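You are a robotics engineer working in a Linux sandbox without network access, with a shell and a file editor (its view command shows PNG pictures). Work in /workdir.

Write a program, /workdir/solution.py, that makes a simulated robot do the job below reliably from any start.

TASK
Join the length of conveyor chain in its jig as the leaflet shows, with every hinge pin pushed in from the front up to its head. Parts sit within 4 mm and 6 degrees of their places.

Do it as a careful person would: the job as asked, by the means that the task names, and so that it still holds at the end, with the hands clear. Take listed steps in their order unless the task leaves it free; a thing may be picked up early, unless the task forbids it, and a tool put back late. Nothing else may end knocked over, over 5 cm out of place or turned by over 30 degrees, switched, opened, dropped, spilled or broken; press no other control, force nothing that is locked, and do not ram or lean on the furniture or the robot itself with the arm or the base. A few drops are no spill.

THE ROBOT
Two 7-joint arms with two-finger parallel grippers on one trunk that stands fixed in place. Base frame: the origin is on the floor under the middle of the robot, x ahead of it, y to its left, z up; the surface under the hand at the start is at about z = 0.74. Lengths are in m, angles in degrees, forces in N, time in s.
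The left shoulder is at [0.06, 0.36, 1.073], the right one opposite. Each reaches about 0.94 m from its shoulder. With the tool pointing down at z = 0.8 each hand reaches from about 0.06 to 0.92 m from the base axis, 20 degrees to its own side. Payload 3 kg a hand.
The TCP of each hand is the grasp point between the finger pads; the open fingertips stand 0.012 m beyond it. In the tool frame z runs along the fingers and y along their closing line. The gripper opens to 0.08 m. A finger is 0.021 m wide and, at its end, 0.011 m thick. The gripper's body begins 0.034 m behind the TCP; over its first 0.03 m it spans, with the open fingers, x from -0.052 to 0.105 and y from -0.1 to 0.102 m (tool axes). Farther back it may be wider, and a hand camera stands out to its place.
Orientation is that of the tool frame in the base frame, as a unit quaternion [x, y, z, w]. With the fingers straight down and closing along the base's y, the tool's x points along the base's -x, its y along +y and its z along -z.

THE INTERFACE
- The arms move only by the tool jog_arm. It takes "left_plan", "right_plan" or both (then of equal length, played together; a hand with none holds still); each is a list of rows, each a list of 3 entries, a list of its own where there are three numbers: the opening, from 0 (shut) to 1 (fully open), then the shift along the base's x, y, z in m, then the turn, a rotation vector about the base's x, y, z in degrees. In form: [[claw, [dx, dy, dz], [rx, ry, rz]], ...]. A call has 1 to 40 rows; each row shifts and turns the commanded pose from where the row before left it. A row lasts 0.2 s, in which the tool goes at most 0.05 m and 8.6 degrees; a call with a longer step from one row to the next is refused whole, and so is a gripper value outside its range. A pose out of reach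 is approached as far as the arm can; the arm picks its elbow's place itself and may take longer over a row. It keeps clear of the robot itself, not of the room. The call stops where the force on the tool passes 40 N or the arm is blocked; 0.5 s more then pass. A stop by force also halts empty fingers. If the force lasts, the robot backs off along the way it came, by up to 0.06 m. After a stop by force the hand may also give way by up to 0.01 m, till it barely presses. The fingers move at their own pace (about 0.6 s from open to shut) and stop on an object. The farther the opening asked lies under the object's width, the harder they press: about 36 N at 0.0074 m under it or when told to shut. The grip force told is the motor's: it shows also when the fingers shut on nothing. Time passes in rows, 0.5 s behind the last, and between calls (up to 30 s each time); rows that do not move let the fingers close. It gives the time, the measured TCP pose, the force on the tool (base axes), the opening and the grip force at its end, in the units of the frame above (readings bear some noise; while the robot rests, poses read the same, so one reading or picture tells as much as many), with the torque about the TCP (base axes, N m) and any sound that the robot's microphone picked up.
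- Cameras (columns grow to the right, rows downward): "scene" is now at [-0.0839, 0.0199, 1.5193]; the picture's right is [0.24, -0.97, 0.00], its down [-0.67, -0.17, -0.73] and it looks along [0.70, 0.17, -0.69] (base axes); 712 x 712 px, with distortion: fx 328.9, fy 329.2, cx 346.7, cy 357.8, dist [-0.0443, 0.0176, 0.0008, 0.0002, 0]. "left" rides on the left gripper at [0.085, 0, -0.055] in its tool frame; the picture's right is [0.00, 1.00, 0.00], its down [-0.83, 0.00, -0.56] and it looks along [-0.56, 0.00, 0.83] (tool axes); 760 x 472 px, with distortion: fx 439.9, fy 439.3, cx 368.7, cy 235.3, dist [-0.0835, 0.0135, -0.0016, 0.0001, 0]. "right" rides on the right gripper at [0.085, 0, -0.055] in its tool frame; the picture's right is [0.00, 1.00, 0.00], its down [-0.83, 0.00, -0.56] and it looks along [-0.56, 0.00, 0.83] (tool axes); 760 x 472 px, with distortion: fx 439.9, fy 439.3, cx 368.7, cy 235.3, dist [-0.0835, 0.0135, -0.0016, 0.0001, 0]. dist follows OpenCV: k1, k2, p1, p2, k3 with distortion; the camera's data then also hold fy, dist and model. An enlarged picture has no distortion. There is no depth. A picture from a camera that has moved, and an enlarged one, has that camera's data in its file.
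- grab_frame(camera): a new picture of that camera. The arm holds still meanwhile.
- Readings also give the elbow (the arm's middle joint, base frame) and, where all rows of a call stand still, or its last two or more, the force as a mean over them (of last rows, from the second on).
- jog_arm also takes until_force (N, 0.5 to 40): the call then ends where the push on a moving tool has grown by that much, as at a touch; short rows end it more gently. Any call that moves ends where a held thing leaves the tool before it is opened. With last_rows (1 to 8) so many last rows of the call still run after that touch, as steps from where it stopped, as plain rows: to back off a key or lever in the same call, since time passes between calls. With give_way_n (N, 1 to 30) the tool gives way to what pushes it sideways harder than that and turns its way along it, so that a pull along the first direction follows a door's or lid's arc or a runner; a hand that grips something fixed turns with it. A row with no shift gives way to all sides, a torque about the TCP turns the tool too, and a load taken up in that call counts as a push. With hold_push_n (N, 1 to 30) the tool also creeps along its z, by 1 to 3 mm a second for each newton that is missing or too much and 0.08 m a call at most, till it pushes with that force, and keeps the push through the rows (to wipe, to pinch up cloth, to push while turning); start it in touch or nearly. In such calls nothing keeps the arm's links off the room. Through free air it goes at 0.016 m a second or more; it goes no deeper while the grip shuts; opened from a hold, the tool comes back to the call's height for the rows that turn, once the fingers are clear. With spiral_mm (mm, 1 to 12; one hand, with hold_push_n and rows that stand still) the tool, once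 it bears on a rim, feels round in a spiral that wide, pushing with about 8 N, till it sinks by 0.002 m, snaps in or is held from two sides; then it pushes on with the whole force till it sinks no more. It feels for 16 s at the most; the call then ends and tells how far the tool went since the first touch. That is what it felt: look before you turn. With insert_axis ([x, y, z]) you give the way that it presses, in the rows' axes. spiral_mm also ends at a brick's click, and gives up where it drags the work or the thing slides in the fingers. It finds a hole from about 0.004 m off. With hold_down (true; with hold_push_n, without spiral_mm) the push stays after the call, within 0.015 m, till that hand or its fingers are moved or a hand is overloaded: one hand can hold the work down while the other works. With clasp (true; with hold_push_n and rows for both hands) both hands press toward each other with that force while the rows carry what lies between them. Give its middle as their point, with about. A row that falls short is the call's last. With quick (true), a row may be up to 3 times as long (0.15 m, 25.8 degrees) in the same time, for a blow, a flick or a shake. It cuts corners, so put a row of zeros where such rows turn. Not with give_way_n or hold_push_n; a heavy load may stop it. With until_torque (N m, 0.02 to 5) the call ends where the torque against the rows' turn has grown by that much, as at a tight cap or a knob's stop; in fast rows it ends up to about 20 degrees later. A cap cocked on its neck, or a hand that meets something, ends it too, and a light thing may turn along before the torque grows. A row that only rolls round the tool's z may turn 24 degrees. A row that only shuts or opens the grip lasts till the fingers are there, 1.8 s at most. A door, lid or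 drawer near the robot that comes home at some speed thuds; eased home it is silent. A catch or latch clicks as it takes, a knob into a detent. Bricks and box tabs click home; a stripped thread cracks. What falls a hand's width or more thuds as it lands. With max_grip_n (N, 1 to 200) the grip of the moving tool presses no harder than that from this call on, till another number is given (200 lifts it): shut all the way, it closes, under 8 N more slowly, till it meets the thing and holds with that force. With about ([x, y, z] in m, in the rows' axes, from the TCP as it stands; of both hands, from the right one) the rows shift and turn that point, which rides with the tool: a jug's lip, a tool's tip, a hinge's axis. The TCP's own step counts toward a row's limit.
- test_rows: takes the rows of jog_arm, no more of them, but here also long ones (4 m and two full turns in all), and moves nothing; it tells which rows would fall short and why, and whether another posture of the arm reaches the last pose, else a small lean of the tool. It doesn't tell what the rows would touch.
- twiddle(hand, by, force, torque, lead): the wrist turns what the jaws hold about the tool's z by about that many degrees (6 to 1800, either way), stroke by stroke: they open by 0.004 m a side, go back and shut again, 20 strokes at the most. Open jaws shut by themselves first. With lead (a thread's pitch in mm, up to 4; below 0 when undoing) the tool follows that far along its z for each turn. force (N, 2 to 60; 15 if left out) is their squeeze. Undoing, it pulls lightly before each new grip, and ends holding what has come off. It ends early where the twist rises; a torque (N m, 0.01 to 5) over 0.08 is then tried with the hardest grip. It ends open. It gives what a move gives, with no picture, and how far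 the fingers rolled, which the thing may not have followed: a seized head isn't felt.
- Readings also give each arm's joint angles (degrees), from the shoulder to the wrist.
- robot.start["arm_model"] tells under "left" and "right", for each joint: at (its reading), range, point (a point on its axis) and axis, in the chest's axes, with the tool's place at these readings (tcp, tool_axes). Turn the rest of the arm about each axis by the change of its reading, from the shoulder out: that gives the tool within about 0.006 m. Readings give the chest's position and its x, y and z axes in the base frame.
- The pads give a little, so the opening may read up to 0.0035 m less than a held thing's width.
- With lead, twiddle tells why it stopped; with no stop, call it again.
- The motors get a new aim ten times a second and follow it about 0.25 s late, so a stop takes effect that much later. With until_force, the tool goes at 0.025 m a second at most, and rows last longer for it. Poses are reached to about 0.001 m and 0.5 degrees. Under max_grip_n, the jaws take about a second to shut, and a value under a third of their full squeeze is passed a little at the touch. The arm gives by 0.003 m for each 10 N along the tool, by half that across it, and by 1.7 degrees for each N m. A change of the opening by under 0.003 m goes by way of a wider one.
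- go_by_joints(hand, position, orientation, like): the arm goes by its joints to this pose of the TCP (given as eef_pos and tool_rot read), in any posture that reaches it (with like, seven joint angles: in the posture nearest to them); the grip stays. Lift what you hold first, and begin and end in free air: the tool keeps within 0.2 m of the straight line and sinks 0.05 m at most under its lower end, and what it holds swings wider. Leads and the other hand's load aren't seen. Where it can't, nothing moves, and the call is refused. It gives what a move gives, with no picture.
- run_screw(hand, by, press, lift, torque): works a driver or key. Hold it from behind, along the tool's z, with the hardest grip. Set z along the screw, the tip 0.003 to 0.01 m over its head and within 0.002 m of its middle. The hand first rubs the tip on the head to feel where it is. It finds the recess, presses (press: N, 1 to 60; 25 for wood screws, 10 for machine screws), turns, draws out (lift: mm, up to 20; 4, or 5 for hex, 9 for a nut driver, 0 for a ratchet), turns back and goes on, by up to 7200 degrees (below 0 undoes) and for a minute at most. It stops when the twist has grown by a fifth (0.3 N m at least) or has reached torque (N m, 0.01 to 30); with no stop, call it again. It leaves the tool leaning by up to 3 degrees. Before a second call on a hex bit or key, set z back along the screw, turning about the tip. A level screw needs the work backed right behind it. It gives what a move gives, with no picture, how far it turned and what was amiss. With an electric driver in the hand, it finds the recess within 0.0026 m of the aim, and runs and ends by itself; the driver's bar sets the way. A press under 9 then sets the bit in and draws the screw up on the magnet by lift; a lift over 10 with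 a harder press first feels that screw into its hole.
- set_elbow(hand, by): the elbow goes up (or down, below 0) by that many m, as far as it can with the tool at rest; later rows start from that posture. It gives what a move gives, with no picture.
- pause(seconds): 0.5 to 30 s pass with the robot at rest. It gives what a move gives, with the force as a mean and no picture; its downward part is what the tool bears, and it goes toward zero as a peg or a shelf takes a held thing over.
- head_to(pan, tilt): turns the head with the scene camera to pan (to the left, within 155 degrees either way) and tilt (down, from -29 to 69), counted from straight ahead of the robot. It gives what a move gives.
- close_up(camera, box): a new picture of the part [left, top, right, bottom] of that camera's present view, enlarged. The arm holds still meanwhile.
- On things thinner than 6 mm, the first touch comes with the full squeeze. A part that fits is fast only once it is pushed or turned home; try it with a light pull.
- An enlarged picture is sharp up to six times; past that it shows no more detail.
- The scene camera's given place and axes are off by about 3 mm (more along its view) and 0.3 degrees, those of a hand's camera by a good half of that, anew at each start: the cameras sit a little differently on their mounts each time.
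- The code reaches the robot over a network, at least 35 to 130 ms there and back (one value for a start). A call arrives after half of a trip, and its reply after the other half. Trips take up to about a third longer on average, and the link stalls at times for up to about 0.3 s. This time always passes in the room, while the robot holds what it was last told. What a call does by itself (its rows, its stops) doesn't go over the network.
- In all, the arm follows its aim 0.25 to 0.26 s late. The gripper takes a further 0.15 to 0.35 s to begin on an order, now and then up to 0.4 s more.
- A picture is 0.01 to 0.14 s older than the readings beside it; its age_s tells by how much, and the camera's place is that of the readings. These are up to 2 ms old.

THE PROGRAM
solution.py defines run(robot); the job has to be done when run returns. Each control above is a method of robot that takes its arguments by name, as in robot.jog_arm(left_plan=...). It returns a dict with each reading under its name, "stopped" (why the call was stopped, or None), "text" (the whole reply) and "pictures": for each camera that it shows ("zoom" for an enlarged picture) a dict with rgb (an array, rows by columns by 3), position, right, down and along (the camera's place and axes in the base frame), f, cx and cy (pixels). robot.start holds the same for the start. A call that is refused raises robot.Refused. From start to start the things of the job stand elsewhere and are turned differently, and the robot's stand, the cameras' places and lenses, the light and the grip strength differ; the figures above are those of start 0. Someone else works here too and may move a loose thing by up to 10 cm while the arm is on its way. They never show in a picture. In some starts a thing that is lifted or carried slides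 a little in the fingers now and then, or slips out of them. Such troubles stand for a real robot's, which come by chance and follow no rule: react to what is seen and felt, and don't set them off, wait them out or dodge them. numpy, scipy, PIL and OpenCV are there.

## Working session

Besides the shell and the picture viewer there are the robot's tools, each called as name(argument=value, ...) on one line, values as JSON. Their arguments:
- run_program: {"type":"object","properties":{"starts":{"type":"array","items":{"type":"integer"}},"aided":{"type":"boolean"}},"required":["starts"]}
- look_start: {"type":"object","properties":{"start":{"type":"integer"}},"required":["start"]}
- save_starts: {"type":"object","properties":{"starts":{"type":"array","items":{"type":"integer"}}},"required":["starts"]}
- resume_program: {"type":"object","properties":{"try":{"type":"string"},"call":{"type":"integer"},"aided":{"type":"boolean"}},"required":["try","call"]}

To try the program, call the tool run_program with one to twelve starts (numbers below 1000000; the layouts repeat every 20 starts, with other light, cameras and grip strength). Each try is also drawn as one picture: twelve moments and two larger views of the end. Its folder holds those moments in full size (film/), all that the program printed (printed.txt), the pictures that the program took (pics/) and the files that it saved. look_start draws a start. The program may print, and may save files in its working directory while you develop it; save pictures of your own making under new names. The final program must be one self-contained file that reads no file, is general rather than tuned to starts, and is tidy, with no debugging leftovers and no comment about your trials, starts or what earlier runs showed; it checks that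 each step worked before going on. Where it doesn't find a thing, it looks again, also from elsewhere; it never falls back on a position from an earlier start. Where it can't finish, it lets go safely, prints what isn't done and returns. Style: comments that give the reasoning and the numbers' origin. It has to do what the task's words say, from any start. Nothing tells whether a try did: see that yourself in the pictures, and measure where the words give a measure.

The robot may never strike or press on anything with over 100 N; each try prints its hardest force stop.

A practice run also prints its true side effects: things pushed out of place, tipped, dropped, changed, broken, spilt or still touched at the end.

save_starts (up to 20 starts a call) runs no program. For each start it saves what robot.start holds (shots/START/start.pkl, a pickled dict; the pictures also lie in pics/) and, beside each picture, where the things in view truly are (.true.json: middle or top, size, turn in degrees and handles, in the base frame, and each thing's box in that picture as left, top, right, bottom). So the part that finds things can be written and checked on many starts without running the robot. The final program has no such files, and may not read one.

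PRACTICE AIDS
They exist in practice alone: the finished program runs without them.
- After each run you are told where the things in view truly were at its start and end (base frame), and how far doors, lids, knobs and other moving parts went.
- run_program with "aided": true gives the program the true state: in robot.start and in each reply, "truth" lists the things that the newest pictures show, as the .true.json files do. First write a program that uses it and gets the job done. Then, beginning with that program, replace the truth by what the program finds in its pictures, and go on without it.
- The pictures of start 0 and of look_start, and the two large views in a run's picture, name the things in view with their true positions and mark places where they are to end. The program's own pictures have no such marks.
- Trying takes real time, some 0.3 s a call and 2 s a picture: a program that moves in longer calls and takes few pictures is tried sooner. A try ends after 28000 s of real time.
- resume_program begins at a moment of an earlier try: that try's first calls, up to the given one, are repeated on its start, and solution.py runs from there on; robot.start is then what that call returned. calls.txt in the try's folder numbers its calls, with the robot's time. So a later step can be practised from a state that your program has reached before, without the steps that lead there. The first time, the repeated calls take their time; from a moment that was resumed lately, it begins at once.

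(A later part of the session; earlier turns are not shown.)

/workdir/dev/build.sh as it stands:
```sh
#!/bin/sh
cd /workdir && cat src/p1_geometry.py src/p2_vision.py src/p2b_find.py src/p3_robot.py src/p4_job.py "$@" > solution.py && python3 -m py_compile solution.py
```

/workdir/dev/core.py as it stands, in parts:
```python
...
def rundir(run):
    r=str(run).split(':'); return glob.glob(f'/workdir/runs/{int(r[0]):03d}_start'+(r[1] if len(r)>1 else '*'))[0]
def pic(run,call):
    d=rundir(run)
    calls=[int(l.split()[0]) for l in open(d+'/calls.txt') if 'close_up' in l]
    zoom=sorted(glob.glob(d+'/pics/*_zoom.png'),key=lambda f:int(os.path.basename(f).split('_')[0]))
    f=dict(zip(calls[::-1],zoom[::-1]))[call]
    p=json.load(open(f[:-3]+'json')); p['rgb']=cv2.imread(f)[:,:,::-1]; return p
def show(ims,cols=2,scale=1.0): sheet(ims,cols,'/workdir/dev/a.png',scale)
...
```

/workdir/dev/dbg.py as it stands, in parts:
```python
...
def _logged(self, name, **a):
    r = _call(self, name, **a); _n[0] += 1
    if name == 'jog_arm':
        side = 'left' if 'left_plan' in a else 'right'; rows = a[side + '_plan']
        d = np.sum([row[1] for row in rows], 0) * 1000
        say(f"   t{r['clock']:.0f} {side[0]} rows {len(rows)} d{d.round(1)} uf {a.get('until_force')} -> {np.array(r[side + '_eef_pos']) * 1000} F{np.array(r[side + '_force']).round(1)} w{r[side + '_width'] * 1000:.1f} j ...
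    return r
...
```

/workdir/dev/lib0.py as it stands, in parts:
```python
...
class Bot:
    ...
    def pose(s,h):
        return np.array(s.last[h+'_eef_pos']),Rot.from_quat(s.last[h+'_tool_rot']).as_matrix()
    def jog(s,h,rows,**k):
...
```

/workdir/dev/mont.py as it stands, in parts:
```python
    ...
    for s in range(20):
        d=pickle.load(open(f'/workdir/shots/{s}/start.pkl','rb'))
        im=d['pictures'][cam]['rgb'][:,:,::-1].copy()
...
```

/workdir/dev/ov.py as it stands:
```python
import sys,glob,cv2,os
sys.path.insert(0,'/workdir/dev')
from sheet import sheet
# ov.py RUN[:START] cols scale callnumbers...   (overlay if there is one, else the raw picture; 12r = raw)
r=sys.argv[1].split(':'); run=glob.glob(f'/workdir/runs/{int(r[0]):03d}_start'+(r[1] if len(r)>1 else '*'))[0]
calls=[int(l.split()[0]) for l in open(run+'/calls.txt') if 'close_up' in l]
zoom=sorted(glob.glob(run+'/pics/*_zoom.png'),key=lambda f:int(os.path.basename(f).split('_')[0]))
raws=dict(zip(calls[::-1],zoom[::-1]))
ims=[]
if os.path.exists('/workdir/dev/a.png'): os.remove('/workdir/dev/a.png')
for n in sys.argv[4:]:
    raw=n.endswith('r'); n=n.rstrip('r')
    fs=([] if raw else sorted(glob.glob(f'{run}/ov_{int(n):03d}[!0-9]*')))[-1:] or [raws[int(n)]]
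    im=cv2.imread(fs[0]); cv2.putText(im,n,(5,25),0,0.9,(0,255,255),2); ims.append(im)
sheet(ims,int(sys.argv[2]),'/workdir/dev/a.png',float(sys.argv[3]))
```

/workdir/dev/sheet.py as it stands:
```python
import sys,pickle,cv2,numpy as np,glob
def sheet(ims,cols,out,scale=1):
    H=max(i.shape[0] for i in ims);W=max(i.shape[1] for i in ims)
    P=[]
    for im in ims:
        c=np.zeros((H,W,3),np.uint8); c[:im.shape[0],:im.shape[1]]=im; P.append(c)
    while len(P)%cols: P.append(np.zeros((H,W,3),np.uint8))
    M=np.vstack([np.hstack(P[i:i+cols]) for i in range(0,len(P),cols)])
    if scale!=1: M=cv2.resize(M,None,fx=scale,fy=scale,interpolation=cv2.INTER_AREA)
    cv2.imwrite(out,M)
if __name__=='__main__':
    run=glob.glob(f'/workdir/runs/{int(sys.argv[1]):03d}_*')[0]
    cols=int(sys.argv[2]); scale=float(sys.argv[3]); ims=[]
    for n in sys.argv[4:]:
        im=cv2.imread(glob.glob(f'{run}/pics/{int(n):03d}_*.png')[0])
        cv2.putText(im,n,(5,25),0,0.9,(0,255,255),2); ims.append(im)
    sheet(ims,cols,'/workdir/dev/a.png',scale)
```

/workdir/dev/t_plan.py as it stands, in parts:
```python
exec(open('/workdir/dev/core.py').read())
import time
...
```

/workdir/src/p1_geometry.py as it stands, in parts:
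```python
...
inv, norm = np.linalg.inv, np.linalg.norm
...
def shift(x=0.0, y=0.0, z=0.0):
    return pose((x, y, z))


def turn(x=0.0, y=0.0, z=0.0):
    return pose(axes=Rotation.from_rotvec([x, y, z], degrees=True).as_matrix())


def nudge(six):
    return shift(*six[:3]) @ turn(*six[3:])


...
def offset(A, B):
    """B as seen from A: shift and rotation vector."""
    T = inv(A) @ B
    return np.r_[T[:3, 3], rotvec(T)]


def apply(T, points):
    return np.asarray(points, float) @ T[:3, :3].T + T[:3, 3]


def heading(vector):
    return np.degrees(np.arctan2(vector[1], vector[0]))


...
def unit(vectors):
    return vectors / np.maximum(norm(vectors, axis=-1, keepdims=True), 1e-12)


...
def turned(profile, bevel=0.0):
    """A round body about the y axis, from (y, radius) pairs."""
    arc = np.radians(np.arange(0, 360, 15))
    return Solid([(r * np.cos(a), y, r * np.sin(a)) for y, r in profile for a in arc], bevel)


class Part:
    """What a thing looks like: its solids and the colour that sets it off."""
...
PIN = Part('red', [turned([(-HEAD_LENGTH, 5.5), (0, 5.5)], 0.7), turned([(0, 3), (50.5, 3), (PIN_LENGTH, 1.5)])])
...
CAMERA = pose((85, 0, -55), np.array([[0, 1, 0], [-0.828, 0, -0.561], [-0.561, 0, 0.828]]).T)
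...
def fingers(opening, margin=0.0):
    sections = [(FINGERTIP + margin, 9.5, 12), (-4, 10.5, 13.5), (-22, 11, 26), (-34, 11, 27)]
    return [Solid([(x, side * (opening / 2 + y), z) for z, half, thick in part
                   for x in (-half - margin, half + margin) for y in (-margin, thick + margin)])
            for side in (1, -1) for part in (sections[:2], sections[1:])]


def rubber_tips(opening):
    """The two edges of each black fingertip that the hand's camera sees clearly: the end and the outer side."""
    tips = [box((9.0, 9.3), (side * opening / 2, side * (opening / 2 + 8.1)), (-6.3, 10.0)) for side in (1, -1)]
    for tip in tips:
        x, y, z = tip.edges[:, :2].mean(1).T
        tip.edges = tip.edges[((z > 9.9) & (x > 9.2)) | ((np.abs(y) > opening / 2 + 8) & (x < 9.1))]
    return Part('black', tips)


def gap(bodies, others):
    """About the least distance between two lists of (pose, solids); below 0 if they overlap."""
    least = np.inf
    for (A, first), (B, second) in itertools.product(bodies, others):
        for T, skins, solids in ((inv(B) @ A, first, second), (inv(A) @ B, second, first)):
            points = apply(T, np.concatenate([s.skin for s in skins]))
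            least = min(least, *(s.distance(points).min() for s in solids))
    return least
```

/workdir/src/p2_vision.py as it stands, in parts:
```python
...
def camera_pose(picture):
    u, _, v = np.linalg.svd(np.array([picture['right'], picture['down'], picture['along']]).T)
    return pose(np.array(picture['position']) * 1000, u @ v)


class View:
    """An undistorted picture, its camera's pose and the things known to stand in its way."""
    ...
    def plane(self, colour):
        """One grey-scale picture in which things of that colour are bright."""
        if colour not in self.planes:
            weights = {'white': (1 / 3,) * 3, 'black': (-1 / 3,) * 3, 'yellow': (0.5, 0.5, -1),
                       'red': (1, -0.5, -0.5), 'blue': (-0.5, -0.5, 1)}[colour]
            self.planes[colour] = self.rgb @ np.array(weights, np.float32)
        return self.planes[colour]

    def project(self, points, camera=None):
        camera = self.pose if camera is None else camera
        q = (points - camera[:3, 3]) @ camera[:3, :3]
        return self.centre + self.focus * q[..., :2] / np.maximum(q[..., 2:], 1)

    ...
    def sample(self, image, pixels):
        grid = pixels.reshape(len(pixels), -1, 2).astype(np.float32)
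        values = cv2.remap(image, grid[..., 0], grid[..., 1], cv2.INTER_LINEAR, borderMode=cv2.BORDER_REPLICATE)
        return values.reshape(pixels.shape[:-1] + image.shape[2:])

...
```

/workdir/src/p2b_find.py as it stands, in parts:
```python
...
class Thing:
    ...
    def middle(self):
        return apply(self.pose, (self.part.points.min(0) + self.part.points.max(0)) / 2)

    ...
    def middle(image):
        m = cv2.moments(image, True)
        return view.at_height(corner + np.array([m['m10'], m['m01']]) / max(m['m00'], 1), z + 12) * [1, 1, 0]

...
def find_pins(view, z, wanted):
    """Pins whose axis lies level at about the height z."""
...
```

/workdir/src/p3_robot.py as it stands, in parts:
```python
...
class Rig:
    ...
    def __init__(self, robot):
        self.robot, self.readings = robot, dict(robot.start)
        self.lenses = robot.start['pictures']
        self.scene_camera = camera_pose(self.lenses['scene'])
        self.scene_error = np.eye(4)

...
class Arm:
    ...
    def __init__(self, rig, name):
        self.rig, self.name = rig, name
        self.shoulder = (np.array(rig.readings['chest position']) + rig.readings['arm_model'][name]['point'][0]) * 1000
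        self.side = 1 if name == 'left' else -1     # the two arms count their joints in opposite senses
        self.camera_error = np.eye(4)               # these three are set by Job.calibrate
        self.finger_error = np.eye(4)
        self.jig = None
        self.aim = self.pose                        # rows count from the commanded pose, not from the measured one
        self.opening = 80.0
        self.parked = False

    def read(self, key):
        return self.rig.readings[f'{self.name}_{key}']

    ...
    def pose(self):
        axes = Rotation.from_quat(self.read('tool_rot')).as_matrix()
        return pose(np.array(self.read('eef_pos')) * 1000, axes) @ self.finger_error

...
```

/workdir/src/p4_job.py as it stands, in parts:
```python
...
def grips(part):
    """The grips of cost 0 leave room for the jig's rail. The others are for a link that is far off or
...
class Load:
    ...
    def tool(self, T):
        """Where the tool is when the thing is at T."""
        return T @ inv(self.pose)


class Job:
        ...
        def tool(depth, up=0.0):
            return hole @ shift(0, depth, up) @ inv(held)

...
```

View /workdir/dev/a.png

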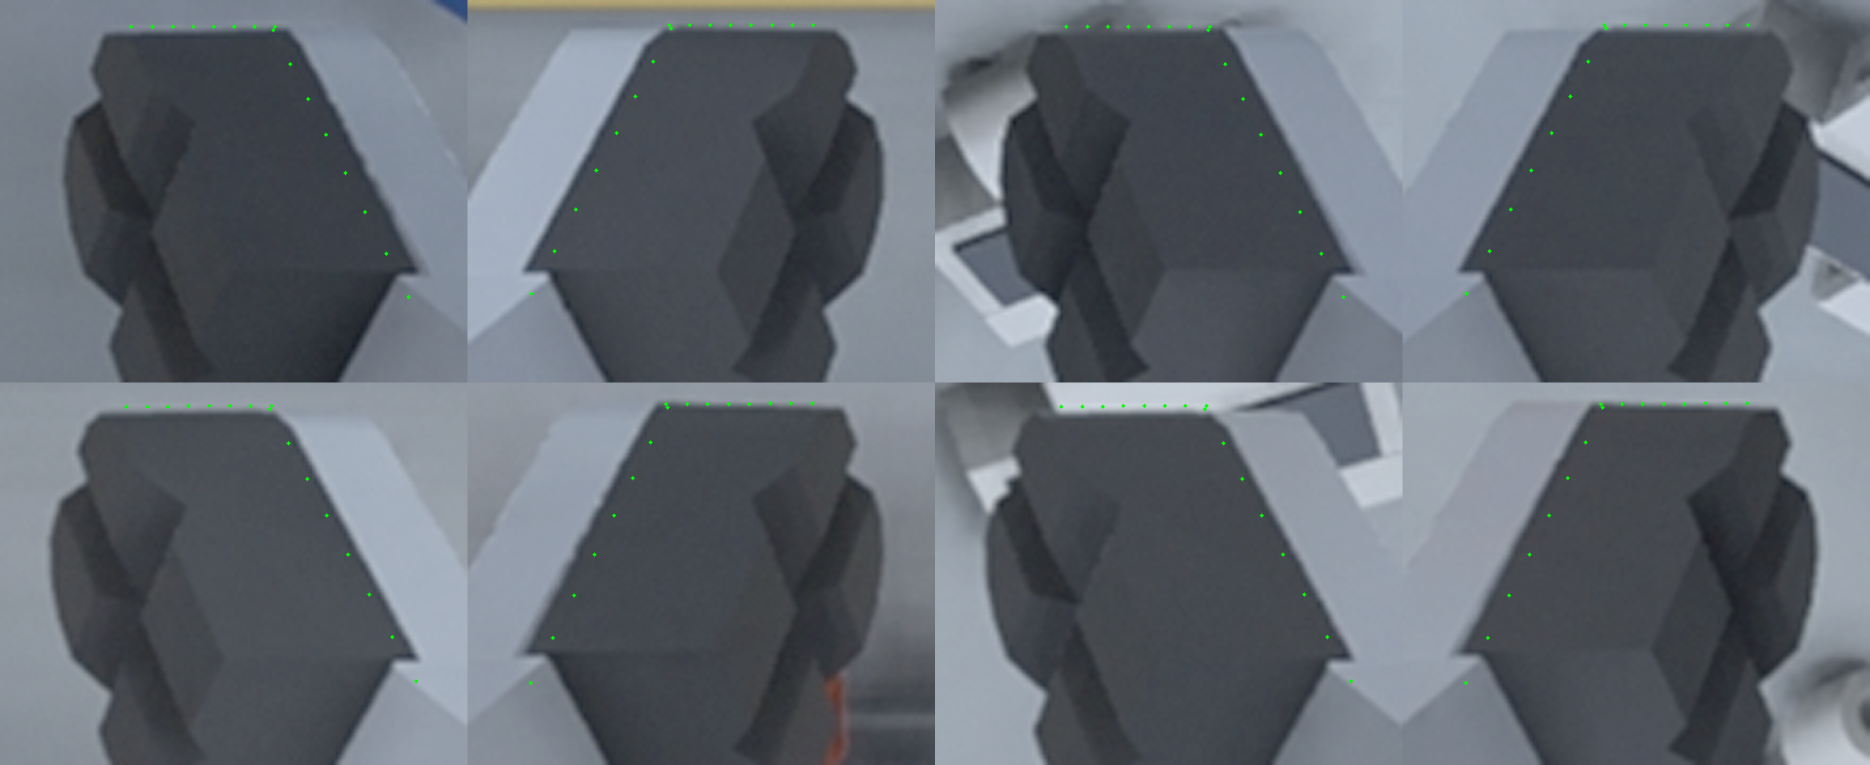

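```bash
cd /workdir && cat > dev/t1.py <<'EOF'
exec(open('/workdir/dev/core.py').read())
L,R=[0.32,-1.13,-0.35,-0.23,0.06,-0.23],[-1.21,-1.61,0.98,-0.02,0.21,0.32]
def edge_y(v,side,w):
    # y of the black tip's outer edge in the plane x=9, at several z
    out=[]
    for z in (7,2,-2):
        ys=side*(w/2+np.arange(5,12,0.05)); px=v.project(np.stack([np.full_like(ys,9.),ys,np.full_like(ys,z)],-1))
        g=v.sample(v.plane('white'),px[None])[0]; d=np.convolve(np.gradient(g),np.ones(9)/9,'same'); out.append(abs(ys[d.argmax()])-w/2)
    return np.array(out)
for n,cam,w in ((8,L,79.9),(17,L,68.1),(24,L,55),(43,L,55.6),(36,L,67.8),(57,R,80),(63,R,17.1),(72,R,9.8),(154,R,55)):
    v=View(pic(10,n)); v.pose=CAMERA@nudge(cam)
    a,b=edge_y(v,1,w),edge_y(v,-1,w); print(n,w,a,b,'centre',((a-b)/2).mean().round(2),'half',((a+b)/2).mean().round(2))
for side in ('left','right'):
  for w in (0,40,80):
    d=pickle.load(open(f'/workdir/runs/008_start1/fing_{side}_{w}.pkl','rb')); v=View(d['pic'],d['corr']); v.pose=inv(d['tool'])@v.pose
    a,b=edge_y(v,1,d['width']),edge_y(v,-1,d['width']); print(side,w,a,b,'centre',((a-b)/2).mean().round(2),'half',((a+b)/2).mean().round(2),offset(np.eye(4),d['corr']), offset(CAMERA@d['corr'],v.pose))
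show([cv2.imread(f'/workdir/runs/010_start1/ov_{n:03d}.jpg') for n in (24,154)],2,1.2)
EOF
python3 dev/t1.py
```

```text
8 79.9 [9.35 9.45 9.45] [9.1  9.15 9.25] centre 0.12 half 9.29
17 68.1 [9.3 9.3 9.3] [8.95 9.05 9.1 ] centre 0.13 half 9.17
24 55 [9.3  9.35 9.5 ] [9.1  9.1  9.15] centre 0.13 half 9.25
43 55.6 [9.3  9.45 9.45] [9.1 9.2 9.1] centre 0.13 half 9.27
36 67.8 [9.3  9.45 9.45] [9.1  9.2  9.25] centre 0.11 half 9.29
57 80 [8.85 8.85 8.85] [9.1  9.15 9.3 ] centre -0.17 half 9.02
63 17.1 [9.05 9.05 9.  ] [9.25 9.35 9.45] centre -0.16 half 9.19
72 9.8 [9.1 9.1 9. ] [9.35 9.45 9.55] centre -0.19 half 9.26
154 55 [8.85 8.9  8.8 ] [9.2  9.35 9.3 ] centre -0.22 half 9.07
left 0 [9.85 9.9  9.95] [6.85 6.8  6.8 ] centre 1.54 half 8.36 [ 0.42 -0.08 -0.29  0.13  0.08 -0.17] [ 1.4  -0.33 -0.46 -0.1  -0.04  0.09]
left 40 [10.75 10.75 10.8 ] [7.7  7.75 7.75] centre 1.52 half 9.25 [ 0.42 -0.08 -0.29  0.13  0.08 -0.17] [ 1.3  -0.42 -0.42 -0.15  0.04  0.14]
left 80 [10.45 10.55 10.5 ] [7.8  7.85 7.8 ] centre 1.34 half 9.16 [ 0.42 -0.08 -0.29  0.13  0.08 -0.17] [ 1.31 -0.29 -0.43 -0.09 -0.04  0.09]
right 0 [8.   7.95 8.  ] [8.5  8.55 8.6 ] centre -0.28 half 8.27 [-0.63 -1.11  1.09  0.19 -0.03  0.33] [-0.35  0.37 -0.03 -0.14 -0.03 -0.04]
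right 40 [8.7  8.7  8.75] [9.2  9.25 9.3 ] centre -0.27 half 8.98 [-0.63 -1.11  1.09  0.19 -0.03  0.33] [-0.25  0.37 -0.03 -0.14 -0.03 -0.04]
right 80 [8.2  8.25 8.25] [8.8  8.85 8.9 ] centre -0.31 half 8.54 [-0.63 -1.11  1.09  0.19 -0.03  0.33] [-0.25  0.37 -0.03 -0.14 -0.03 -0.04]
```

View /workdir/dev/a.png

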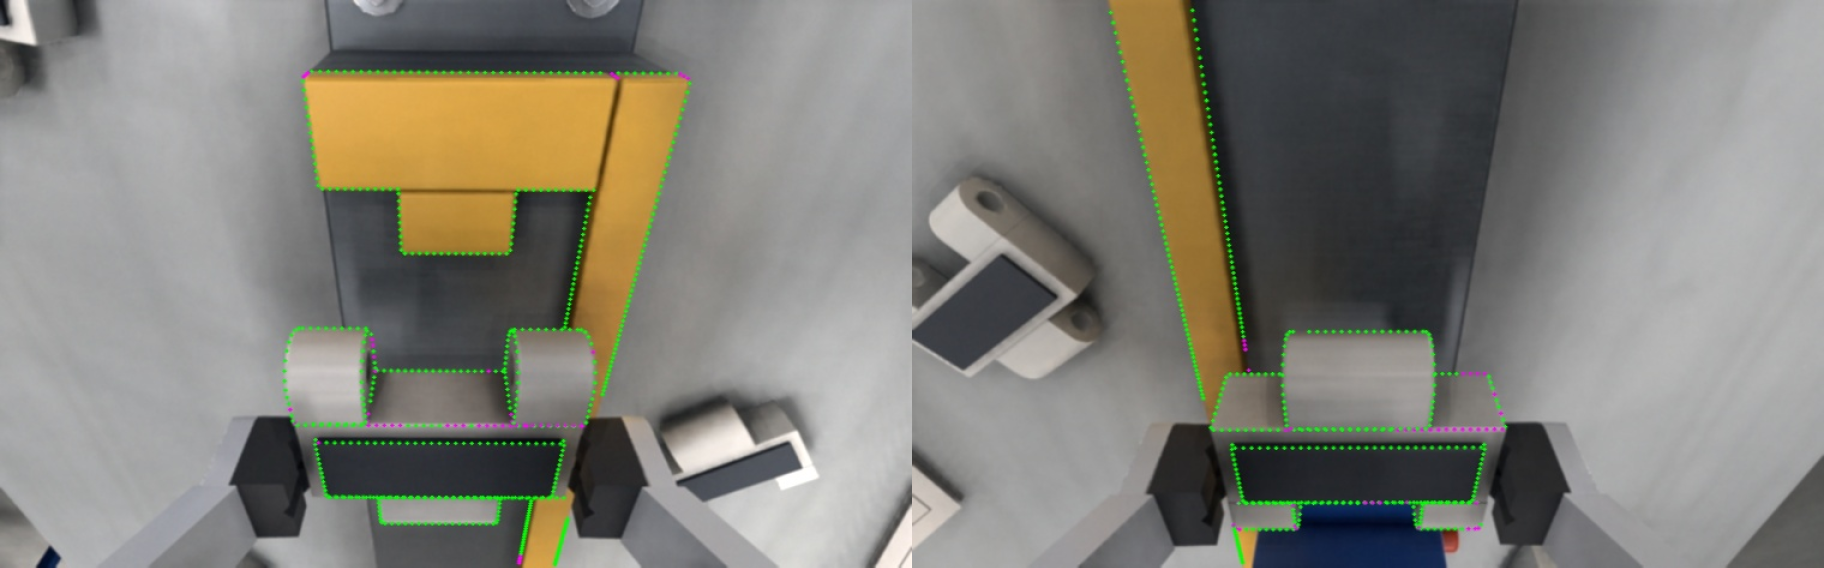

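```bash
cd /workdir && cat > dev/t1.py <<'EOF'
exec(open('/workdir/dev/core.py').read())
def edge_y(v,side,w):
    out=[]
    for z in (7,2,-2):
        ys=side*(w/2+np.arange(5,13,0.05)); px=v.project(np.stack([np.full_like(ys,9.),ys,np.full_like(ys,z)],-1))
        g=v.sample(v.plane('white'),px[None])[0]; d=np.convolve(np.gradient(g),np.ones(9)/9,'same'); out.append(abs(ys[d.argmax()])-w/2)
    return np.array(out)
def edge_z(v,w):
    out=[]
    for side in (1,-1):
        zs=np.arange(5,15,0.05); px=v.project(np.stack([np.full_like(zs,9.),np.full_like(zs,side*(w/2+4.5)),zs],-1))
        g=v.sample(v.plane('white'),px[None])[0]; d=np.convolve(np.gradient(g),np.ones(9)/9,'same'); out.append(zs[d.argmax()])
    return np.array(out)
for s in range(12):
    st=pickle.load(open(f'/workdir/shots/{s}/start.pkl','rb')); line=''
    for n in ('left','right'):
        T=pose(np.array(st[n+'_eef_pos'])*1000,Rotation.from_quat(st[n+'_tool_rot']).as_matrix()); p=dict(st['pictures'][n])
        K=np.array([[p['f'],0,p['cx']],[0,p['fy'],p['cy']],[0,0,1]]); K2=K.copy(); K2[1,1]=p['f']
        p['rgb']=cv2.undistort(p['rgb'],K,np.array(p['dist']),None,K2); v=View(p); given=inv(T)@v.pose
        line+=f' {n[0]} {offset(CAMERA,given)}'
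        for P in (CAMERA,given):
            v.pose=P; a,b=edge_y(v,1,80),edge_y(v,-1,80); line+=f' c{((a-b)/2).mean():5.2f} h{((a+b)/2).mean():5.2f} z{edge_z(v,80).mean():5.2f}'
    print(s,line)
p=pic(10,24); print(p['position'])
EOF
python3 dev/t1.py
```

```text
0  l [-0.7  -1.13 -1.01 -0.02  0.03 -0.04] c-1.54 h10.29 z10.55 c-1.87 h11.02 z11.57 r [-0.2  -0.13 -0.69 -0.01  0.03 -0.  ] c 0.11 h 8.97 z 9.30 c-0.04 h 9.31 z 9.17
1  l [ 0.3  -1.08 -0.73 -0.07  0.02  0.1 ] c-0.51 h 8.74 z 9.32 c-0.32 h 9.52 z10.25 r [-0.1  -0.33 -0.58 -0.08  0.03  0.09] c 0.97 h 8.48 z 7.82 c 0.82 h 8.81 z 7.82
2  l [ 1.    1.27  0.62 -0.08 -0.04  0.03] c 0.31 h 8.52 z13.22 c 0.10 h 8.70 z11.57 r [ 0.3   0.58 -0.33 -0.08 -0.04  0.01] c 0.52 h 9.20 z 8.90 c 0.77 h 8.91 z 7.87
3  l [ 0.3   1.13  0.65 -0.09 -0.07  0.02] c 0.27 h10.38 z10.62 c 0.42 h 9.46 z 9.40 r [ 0.1   0.5  -0.38 -0.09 -0.04  0.05] c 0.22 h 9.95 z 7.82 c 0.18 h 9.69 z 6.85
4  l [ 1.3   0.11  0.19 -0.02  0.06 -0.1 ] c-0.69 h 8.42 z 6.02 c-0.02 h 8.35 z 5.90 r [ 0.    0.56 -0.47 -0.01  0.05 -0.12] c-1.62 h 9.53 z11.60 c-1.38 h 9.38 z10.67
5  l [ 1.57  0.61  0.17 -0.15  0.04  0.11] c-1.13 h 8.03 z10.35 c 1.14 h 8.22 z 9.30 r [ 0.4   0.34 -0.5  -0.14  0.09  0.  ] c-0.68 h 9.42 z10.25 c-0.09 h 9.32 z 9.45
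6  l [-1.1  -1.07 -1.09 -0.01 -0.09 -0.06] c-1.49 h 9.61 z10.90 c-2.54 h10.36 z11.70 r [-0.3  -0.08 -0.42 -0.01 -0.09 -0.09] c 2.05 h10.10 z 8.10 c 1.67 h10.29 z 8.02
7  l [-1.9   0.22  0.03 -0.16 -0.05 -0.08] c-1.86 h 9.91 z10.87 c-0.83 h 9.88 z10.32 r [-0.4   0.31 -0.64 -0.14 -0.04 -0.06] c 0.03 h 9.44 z 9.45 c-0.39 h 9.37 z 8.50
8  l [ 1.2  -1.16 -1.15 -0.09 -0.02 -0.04] c 1.55 h10.37 z10.45 c 1.45 h10.02 z11.27 r [ 0.2   0.14 -0.39 -0.08 -0.01 -0.05] c 1.00 h 8.32 z 8.37 c 1.27 h 8.30 z 7.87
9  l [ 0.9   0.97  0.53 -0.12 -0.01  0.01] c-0.78 h 9.32 z11.42 c 0.11 h 8.49 z10.12 r [ 0.1   0.64 -0.05 -0.13  0.    0.01] c-0.34 h 8.97 z 8.72 c-0.26 h 8.54 z 7.60
10  l [ 0.4  -1.38 -1.18 -0.1   0.02  0.02] c 1.22 h10.27 z10.77 c 1.51 h11.24 z11.87 r [ 0.2  -0.19 -0.25 -0.11  0.04  0.01] c-1.05 h10.18 z 9.45 c-0.79 h10.27 z 9.32
11  l [-1.1   1.    0.31 -0.11  0.03 -0.08] c-0.03 h10.30 z11.77 c-0.97 h 9.57 z10.37 r [-0.4   0.53 -0.25 -0.13  0.03 -0.08] c-0.62 h11.18 z11.40 c-0.85 h10.85 z10.35
[0.63, 0.2074, 0.8658]
```

```bash
cd /workdir && cat > dev/t1.py <<'EOF'
exec(open('/workdir/dev/core.py').read())
import re
d=rundir(10); calls=[int(l.split()[0]) for l in open(d+'/calls.txt') if 'close_up' in l]
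moves={}
for l in open(d+'/log.txt'):
    m=re.match(r'\[(\d+)\]\s+t\d+ (\w) rows.*-> \[([^\]]*)\]',l)
    if m: moves[int(m[1])]=(m[2],np.array(m[3].split(),float))
D={'l':[],'r':[]}
for c in calls:
    if c-1 in moves:
        a,p=moves[c-1]; T=camera_pose(pic(10,c))@inv(CAMERA)
        if norm(T[:3,3]-p)<10: D[a].append(np.r_[p,p-T[:3,3],heading(T[:,0])])
for a in D:
    X=np.array(D[a]); print(a); print(X[::(2 if a=='l' else 6)])
X=np.array(D['l']+D['r'])
for X in (X,np.array(D['l']),np.array(D['r'])):
    A=np.concatenate([np.c_[np.eye(3),-np.cross(np.eye(3),x[:3]-[0,0,1073])] for x in X]); b=X[:,3:6].ravel()
    s=np.linalg.lstsq(A,b,rcond=None)[0]; print(s[:3],np.degrees(s[3:]),'rms',(A@s-b).reshape(-1,3).std(0))
EOF
python3 dev/t1.py
```

```text
l
[[662.8  170.3  848.8    1.35  -0.45  -0.18 179.84]
 [642.   170.7  852.6    1.36  -0.42  -0.09  -0.45]
 [631.7  122.2  810.6    1.45  -0.08  -0.41  90.08]
 [647.3  276.5  837.8    1.38  -0.14  -0.57 -96.47]
 [636.9  100.4  850.7    1.64  -0.69  -0.26  89.86]
 [645.3  471.   837.9    1.38  -0.43  -0.55  20.89]
 [634.8  -18.3  852.8    1.19  -0.03   0.03  90.04]
 [630.4  -77.4  814.7    1.46  -0.39  -0.01  90.52]]
r
[[ 666.4  -170.1   851.9     1.05   -0.01    0.02  179.76]
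 [ 599.7   120.5   840.7     0.4    -0.21   -0.41   -1.03]
 [ 599.2   120.4   838.6     0.64   -0.36   -0.55    1.22]
 [ 633.6     0.1   814.4     0.06   -0.44   -0.15  -89.64]
 [ 599.9    41.    838.3     0.38   -0.15   -0.61    0.51]
 [ 600.4    41.    840.3     0.42   -0.01   -0.8     1.07]
 [ 601.9    39.7   840.5     0.81   -0.21   -0.66    1.08]
 [ 598.6     0.7   839.4     0.39   -0.27   -0.83   -0.25]
 [ 582.      1.5   841.7     0.32   -0.57   -0.52   -0.43]
 [ 710.8  -278.5   838.      0.39   -0.61   -0.71    0.31]
 [ 600.3     3.8   839.3     0.37   -0.13   -0.56   -0.65]
 [ 599.3     1.2   843.5     0.38   -0.21   -0.19   -0.22]]
[ 0.31  0.12 -1.18] [ 0.02 -0.06 -0.05] rms [0.42 0.21 0.21]
[ 1.29 -0.14 -0.43] [-0.03 -0.02 -0.  ] rms [0.12 0.19 0.16]
[ 0.53 -0.45 -0.12] [-0.03  0.04  0.02] rms [0.21 0.21 0.18]
```

```bash
cd /workdir && python3 - <<'EOF'
p='src/p1_geometry.py'; s=open(p).read()
i=s.index('def rubber_tips'); j=s.index('def gap(')
s=s[:i]+'''class Line:
    """A single edge that always shows; it stands in for a solid."""

    def __init__(self, start, end, outward):
        self.points, self.outward = np.linspace(start, end, 12), np.tile(outward, (12, 1))

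    def outline(self, eye, step):
        return self.points, unit(np.gradient(self.points, axis=0)), self.outward, np.ones(12, bool)

    def hides(self, points, eye):
        return np.zeros(len(points), bool)


# The end and the outer side of each black fingertip when the hand is open: the mean of 80 cameras' pictures.
RUBBER_TIPS = Part('black', [line for side in (1, -1) for line in (
    Line((9, side * 42, 9.7), (9, side * 47.5, 9.7), (0, 0, 1)),
    Line((9, side * 49.3, 8), (9, side * 49.3, -3), (0, side, 0)))])


'''+s[j:]
open(p,'w').write(s)
EOF
cat > dev/t1.py <<'EOF'
exec(open('/workdir/dev/core.py').read())
X=[]
fs=[f for pat in ('shots/*/pics','runs/00[56]_*/pics') for f in glob.glob(f'/workdir/{pat}/000_*.json') if 'true' not in f and 'scene' not in f]
for f in fs:
    p=json.load(open(f)); p['rgb']=cv2.imread(f[:-4]+'png')[:,:,::-1]
    K=np.array([[p['f'],0,p['cx']],[0,p['fy'],p['cy']],[0,0,1]]); K2=K.copy(); K2[1,1]=p['f']
    p['rgb']=cv2.undistort(np.ascontiguousarray(p['rgb']),K,np.array(p['dist']),None,K2); v=View(p); v.pose=CAMERA
    T,m=fit([v],RUBBER_TIPS,np.eye(4),(5,5,5,0.2,0.05,0.2),(5,3,1.5,0.7))
    X.append(np.r_[offset(np.eye(4),T),m,offset(np.eye(4),inv(CAMERA)@inv(T)@CAMERA)[:3]])
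X=np.array(X); print(len(X),np.sort(X[:,6]).round(2)); G=X[X[:,6]>0.8]; print(len(G),'mean',G.mean(0),'std',G.std(0),'max',np.abs(G).max(0))
for n in (8,10,12,57,59,61):
    v=View(pic(10,n)); v.pose=CAMERA
    T,m=fit([v],RUBBER_TIPS,np.eye(4),(5,5,5,0.2,0.05,0.2),(5,3,1.5,0.7)); print(n,m,offset(np.eye(4),inv(CAMERA)@inv(T)@CAMERA))
EOF
python3 dev/t1.py
```

```text
80 [0.52 0.54 0.58 0.58 0.6  0.85 0.85 0.92 0.92 0.92 0.92 0.94 0.96 0.96 0.96 0.96 0.96 0.96 0.96 0.98 1.   1.   1.   1.   1.   1.   1.   1.   1.   1.   1.   1.   1.   1.   1.   1.   1.   1.   1.
 1.   1.   1.   1.   1.   1.   1.   1.   1.   1.   1.   1.   1.   1.   1.   1.   1.   1.   1.   1.   1.   1.   1.   1.   1.   1.   1.   1.   1.   1.   1.   1.   1.   1.   1.   1.   1.   1.   1.
 1.   1.  ]
75 mean [ 0.4   0.08 -0.14 -0.   -0.    0.    0.99 -0.08  0.25  0.34] std [1.26 1.05 1.46 0.02 0.   0.02 0.03 1.05 0.98 1.66] max [3.22 2.38 3.9  0.05 0.   0.04 1.   2.37 2.23 3.64]
8 1.0 [ 0.51 -0.62 -0.84  0.   -0.02 -0.06]
10 1.0 [ 0.52 -0.64 -0.86  0.   -0.01 -0.05]
12 0.9375 [ 0.49 -0.6  -0.86  0.   -0.01 -0.05]
57 1.0 [-0.93 -1.53  0.03  0.    0.02  0.06]
59 1.0 [-0.94 -1.55  0.04  0.    0.02  0.06]
61 0.9166666666666666 [-0.94 -1.55  0.03  0.    0.02  0.05]
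```

```bash
cd /workdir && sed -i 's/Line((9, side \* 42, 9.7), (9, side \* 47.5, 9.7), (0, 0, 1))/Line((9.4, side * 42, 9.55), (9.4, side * 47.5, 9.55), (0, 0, 1))/; s/Line((9, side \* 49.3, 8), (9, side \* 49.3, -3)/Line((9.4, side * 49.3, 8), (9.4, side * 49.3, -3)/' src/p1_geometry.py && cat > dev/t1.py <<'EOF'
exec(open('/workdir/dev/core.py').read())
v=View(pic(10,57)); v.pose=CAMERA
T,m=fit([v],RUBBER_TIPS,np.eye(4),(5,5,5,0.2,0.05,0.2),(5,3,1.5,0.7)); err=inv(CAMERA)@inv(T)@CAMERA
G=grips(PIN)[0]
plane0=View.plane
def chroma(eps):
    def f(self,c):
        if c!='red': return plane0(self,c)
        return 120*plane0(self,c)/(self.rgb.max(2)+eps)
    return f
for name,f in (('diff',plane0),('chroma60',chroma(60)),('chroma10',chroma(10))):
    View.plane=f; print(name)
    p=pic(10,63); v=View(p,err)
    print(' rack',[(t.middle.round(1).tolist(),round(float(t.match),2)) for t in find_pins(v,763,lambda T:True)])
    for x in (751,):
        T,m=fit([v],PIN,shift(728,-161,763)@turn(z=-90),(6,6,6,6,.01,6)); print(' rack loose',T[:3,3],offset(turn(z=-90),T)[3:],m)
    for n in (72,112,189,207,255,299,342):
        p=pic(10,n); tool=camera_pose(p)@inv(CAMERA); v=View(p,err,[(tool,fingers(10,1.5))]); g=tool@inv(G.tool)
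        T,m=fit([v],PIN,g,(1,3,3,6,.01,1)); T,m=fit([v],PIN,T,(1,3,3,6,.01,1)); print('  ',n,offset(g,T),round(m,2),'tip',apply(inv(g)@T,(0,55,0))-[0,55,0])
View.plane=plane0
show([cv2.imread(f'/workdir/runs/010_start1/ov_{n:03d}.jpg') for n in (145,353)],2,1.2)
EOF
python3 dev/t1.py
```

```text
diff
 rack [([751.6, -251.1, 761.9], 0.8), ([751.6, -219.6, 762.0], 0.83), ([751.5, -190.5, 761.9], 0.97), ([751.5, -160.2, 761.9], 0.98)]
 rack loose [ 728.36 -160.2   761.7 ] [-0.7  0.  -0. ] 0.9827586206896551
   72 [-0.37  1.2  -0.41 -0.74 -0.    1.28] 0.91 tip [-1.6   1.18 -1.12]
   112 [ 0.06  1.01 -0.48 -0.48 -0.   -0.53] 0.94 tip [ 0.57  1.01 -0.95]
   189 [ 0.07  1.32  0.24 -1.15 -0.   -0.27] 0.95 tip [ 0.33  1.31 -0.86]
   207 [ 0.09  0.29 -0.66 -0.6   0.   -0.58] 0.97 tip [ 0.65  0.28 -1.24]
   255 [ 0.17  0.79 -0.68 -0.83  0.   -1.  ] 0.94 tip [ 1.14  0.77 -1.48]
   299 [ 0.2   0.76 -0.55 -0.37  0.   -1.24] 0.93 tip [ 1.4   0.74 -0.9 ]
   342 [ 0.05  0.95 -1.33 -1.57 -0.   -0.31] 0.93 tip [ 0.35  0.93 -2.84]
chroma60
 rack [([751.7, -251.0, 762.3], 0.77), ([751.7, -219.6, 762.3], 0.75), ([751.6, -190.4, 762.4], 0.85), ([751.6, -160.2, 762.5], 0.91)]
 rack loose [ 728.75 -160.19  762.72] [ 1.13 -0.    0.03] 0.9224137931034483
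   72 [-0.45  1.27 -0.28 -0.87 -0.    1.04] 0.82 tip [-1.45  1.25 -1.12]
   112 [ 0.11  1.3  -0.16 -0.12 -0.   -0.47] 0.93 tip [ 0.56  1.3  -0.27]
   189 [ 0.11  1.39  0.37 -1.06 -0.   -0.14] 0.92 tip [ 0.25  1.38 -0.65]
   207 [ 0.1   0.29 -0.59 -0.55  0.   -0.53] 0.96 tip [ 0.61  0.29 -1.12]
   255 [ 0.21  0.78 -0.61 -0.75 -0.   -0.94] 0.91 tip [ 1.11  0.77 -1.33]
   299 [ 0.26  0.74 -0.48 -0.36 -0.   -1.16] 0.91 tip [ 1.36  0.73 -0.83]
   342 [ 0.07  1.04 -1.16 -1.24 -0.   -0.27] 0.94 tip [ 0.33  1.02 -2.35]
chroma10
 rack [([751.7, -219.6, 762.3], 0.56), ([751.7, -190.4, 762.5], 0.69), ([751.7, -160.2, 762.7], 0.78)]
 rack loose [ 728.81 -160.2   762.87] [ 1.14 -0.    0.  ] 0.7758620689655172
   72 [-0.49  1.17 -0.37 -1.17 -0.    0.87] 0.69 tip [-1.32  1.15 -1.49]
   112 [ 0.13  1.3  -0.15 -0.22 -0.   -0.44] 0.89 tip [ 0.55  1.3  -0.36]
   189 [ 0.13  1.33  0.33 -1.27 -0.   -0.06] 0.8 tip [ 0.19  1.31 -0.89]
   207 [ 0.12  0.22 -0.65 -0.7   0.   -0.49] 0.9 tip [ 0.6   0.22 -1.32]
   255 [ 0.22  0.74 -0.63 -0.81 -0.   -0.92] 0.9 tip [ 1.1   0.73 -1.41]
   299 [ 0.28  0.7  -0.5  -0.44 -0.   -1.12] 0.87 tip [ 1.35  0.69 -0.92]
   342 [ 0.08  1.04 -1.14 -1.18 -0.   -0.25] 0.93 tip [ 0.32  1.03 -2.27]
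```

View /workdir/dev/a.png

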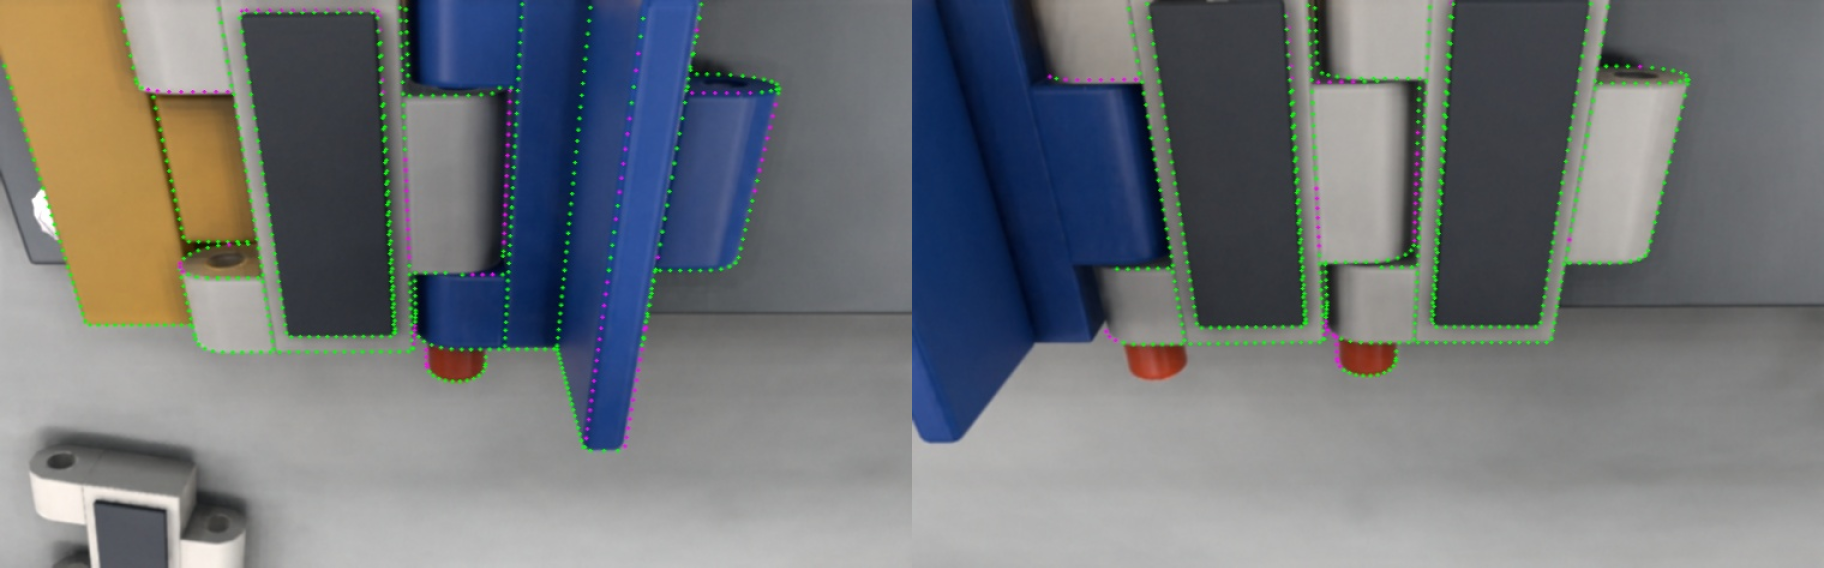

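```bash
cd /workdir && cat > dev/t1.py <<'EOF'
exec(open('/workdir/dev/core.py').read())
v=View(pic(10,57)); v.pose=CAMERA
T,m=fit([v],RUBBER_TIPS,np.eye(4),(5,5,5,0.2,0.05,0.2),(5,3,1.5,0.7)); err=inv(CAMERA)@inv(T)@CAMERA
G=grips(PIN)[0]
V={}
for n in (63,72,112,189,207,255,299):
    p=pic(10,n); tool=camera_pose(p)@inv(CAMERA); V[n]=View(p,err,[(tool,fingers(10,1.5))]),tool@inv(G.tool)
for r,R,L,H,bev in ((3,5.5,55,9,.7),(2.92,5.4,55,9,.7),(2.92,5.4,54.6,8.6,.7),(2.92,5.4,54.6,8.2,.7),(2.9,5.4,54.6,8.2,.4),(2.92,5.4,54.3,8.2,.7)):
    P=Part('red',[turned([(-H,R),(0,R)],bev),turned([(0,r),(L-4.5,r),(L,1.5)])])
    T,m=fit([V[63][0]],P,shift(728,-161,763)@turn(z=-90),(6,6,6,6,.01,6)); X=[]
    for n in list(V)[1:]:
        v,g=V[n]; U,k=fit([v],P,g,(1,3,3,6,.01,1)); U,k=fit([v],P,U,(1,3,3,6,.01,1)); X.append(np.r_[offset(g,U)[1:4],k,apply(inv(g)@U,(0,55,0))[2]])
    print((r,R,L,H,bev),'rack',T[:3,3],offset(turn(z=-90),T)[3].round(1),round(m,2),'hand y z tilt match tipz',np.mean(X,0),np.std(X,0))
EOF
python3 dev/t1.py
```

```text
(3, 5.5, 55, 9, 0.7) rack [ 728.36 -160.2   761.7 ] -0.7 0.98 hand y z tilt match tipz [ 0.89 -0.42 -0.7   0.94 -1.09] [0.34 0.31 0.25 0.02 0.22]
(2.92, 5.4, 55, 9, 0.7) rack [ 728.58 -160.19  762.24] 0.6 0.99 hand y z tilt match tipz [1.31 0.09 0.29 0.97 0.37] [0.33 0.32 0.24 0.01 0.3 ]
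(2.92, 5.4, 54.6, 8.6, 0.7) rack [ 729.03 -160.16  763.36] 0.1 0.99 hand y z tilt match tipz [ 1.59  0.47 -0.57  0.98 -0.07] [0.34 0.33 0.25 0.01 0.35]
(2.92, 5.4, 54.6, 8.2, 0.7) rack [ 729.06 -160.15  763.79] -0.1 0.96 hand y z tilt match tipz [ 1.62  0.69 -0.72  0.98 -0.01] [0.34 0.34 0.26 0.01 0.38]
(2.9, 5.4, 54.6, 8.2, 0.4) rack [ 729.09 -160.15  763.79] 0.2 0.99 hand y z tilt match tipz [ 1.66  0.67 -0.52  0.97  0.17] [0.33 0.34 0.29 0.01 0.4 ]
(2.92, 5.4, 54.3, 8.2, 0.7) rack [ 729.37 -160.14  764.21] -0.4 0.95 hand y z tilt match tipz [ 1.84  0.81 -1.18  0.97 -0.33] [0.34 0.34 0.3  0.01 0.41]
```

```bash
cd /workdir && awk '/^\[353\] ADD_LINK/,/^\[373\]/' runs/010_start1/log.txt | cut -c1-250 | head -24; grep -E "^\[(4[0-9][0-9]|50[0-2])\]" runs/010_start1/log.txt | grep -E "held \[|TROUBLE|see_joint fit [wb]" | cut -c1-120 | tail -16; rm -f dev/a.png; python3 dev/ov.py 10 2 0.8 356 467r 502r 573r
```

```text
[353] ADD_LINK 4
[353]  plan [739.  45. 750.] left cost 0 open 68 risk 0.0 reach 49 None
[354]    t617 r rows 36 d[-254.1 -725.   238.3] uf None -> [ 325.4 -683.2 1080.6] F[ 0.8 -0.2  0.4] w0.0 j[-69, -24, 17, 141, 8, 62, -7]  
[355]    t624 l rows 32 d[ 466.9 -677.7 -241.4] uf None -> [742.9  46.3 838.5] F[-0.2 -0.7  0.8] w67.5 j[-121, -71, 122, 69, 59, 70, -52]  
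[356]  noted [('w', 742, 43, 748, 126, 0.54)]
[356] TROUBLE in add_link a part is no longer where it was
[356] RECOVER
[356] SURVEY
[357]    t630 l rows 26 d[-466.9  677.7  241.4] uf None -> [ 277.1  724.5 1078.6] F[-0.2 -0.7 -0.3] w67.5 j[-120, -38, 54, 138, 32, 70, -26]  
[358]  noted [('b', 567, 331, 763, 2, 0.7), ('w', 642, 470, 750, -159, 0.69), ('w', 764, 372, 750, 138, 0.57), ('w', 740, 45, 750, -54, 0.53)]
[359]  noted [('w', 739, 45, 750, -54, 0.5), ('r', 747, -275, 764, -90, 0.83), ('r', 747, -246, 764, -90, 0.83), ('r', 747, -306, 764, -90, 0.82), ('r', 747, -334, 764, -90, 0.79)]
[359] ADD_LINK 4
[359]  plan [739.  45. 750.] right cost 0 open 68 risk 0.0 reach 7 None
[360]    t638 r rows 32 d[ 411.7  728.2 -241.4] uf None -> [ 730.3   27.  1079.1] F[-0.8 -0.8  0.4] w68.1 j[20, 62, 40, 24, -36, 98, -86]  
[360] TROUBLE in add_link the right arm stopped: out of reach
[360] RECOVER
[360] SURVEY
[361]    t643 r rows 24 d[-402.6 -710.6    0.8] uf None -> [ 326.5 -685.  1080.5] F[1.1 0.6 0.1] w68.1 j[-70, -24, 18, 141, 8, 62, -7]  
[362]  noted [('b', 567, 331, 763, 2, 0.7), ('w', 642, 470, 750, -159, 0.7), ('w', 764, 372, 749, 137, 0.58), ('w', 740, 44, 750, -54, 0.53)]
[363]  noted [('w', 739, 45, 750, -54, 0.51), ('r', 747, -247, 764, -90, 0.83), ('r', 747, -275, 765, -90, 0.82), ('r', 747, -306, 764, -90, 0.82), ('r', 747, -334, 764, -90, 0.79)]
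[363] ADD_LINK 4
[363]  plan [642. 470. 750.] left cost 0 open 68 risk 20.0 reach 203 None
[364]    t682 l rows 36 d[ 369.1 -252.3 -241.4] uf None -> [645.3 471.  837.9] F[-0.1  0.4  0.3] w67.5 j[-55, 39, 46, 115, -41, 43, -143]  
[365]  noted [('w', 644, 472, 748, -160, 0.68)]
[467]  see_joint fit white match 0.80 off [-1.67  0.04 -0.5   0.02 -0.01 -0.42]
[467]  see_joint fit white match 0.36 off [ 0.39  0.36 -0.08  0.01  0.   -0.44]
[467] TROUBLE in see_head link 5 is not in its place
[478]  held [-0.62  0.35 -0.15 -0.3   0.23  0.48]
[478]  see_joint fit white match 0.46 off [-0.16  0.51 -0.33  0.01 -0.    0.15]
[478]  see_joint fit white match 0.77 off [-1.83  0.4  -0.44  0.01 -0.   -0.7 ]
[485]  held [-0.05  1.   -2.43 10.9   0.24 -0.19]
[485]  see_joint fit white match 0.70 off [-1.59  0.43 -0.39  0.02 -0.01 -0.34]
[485]  see_joint fit white match 0.76 off [-1.62  0.41 -0.38  0.01  0.   -0.58]
[495]  held [-0.16 -0.52  1.44 13.69  0.27 -0.5 ]
[495]  see_joint fit white match 0.63 off [-1.48  0.31 -0.44  0.01 -0.02 -0.21]
[495]  see_joint fit white match 0.79 off [-1.66  0.28 -0.46  0.01  0.   -0.51]
[502]  held [-0.45 -0.57  2.55 25.43  0.14  0.36]
[502]  see_joint fit white match 0.69 off [-1.36  0.54 -0.45  0.01 -0.01 -0.03]
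[502]  see_joint fit white match 0.80 off [-0.81  0.83 -0.55  0.01  0.    0.06]
[502] TROUBLE in thread_pin the pin sits badly in the fingers
```

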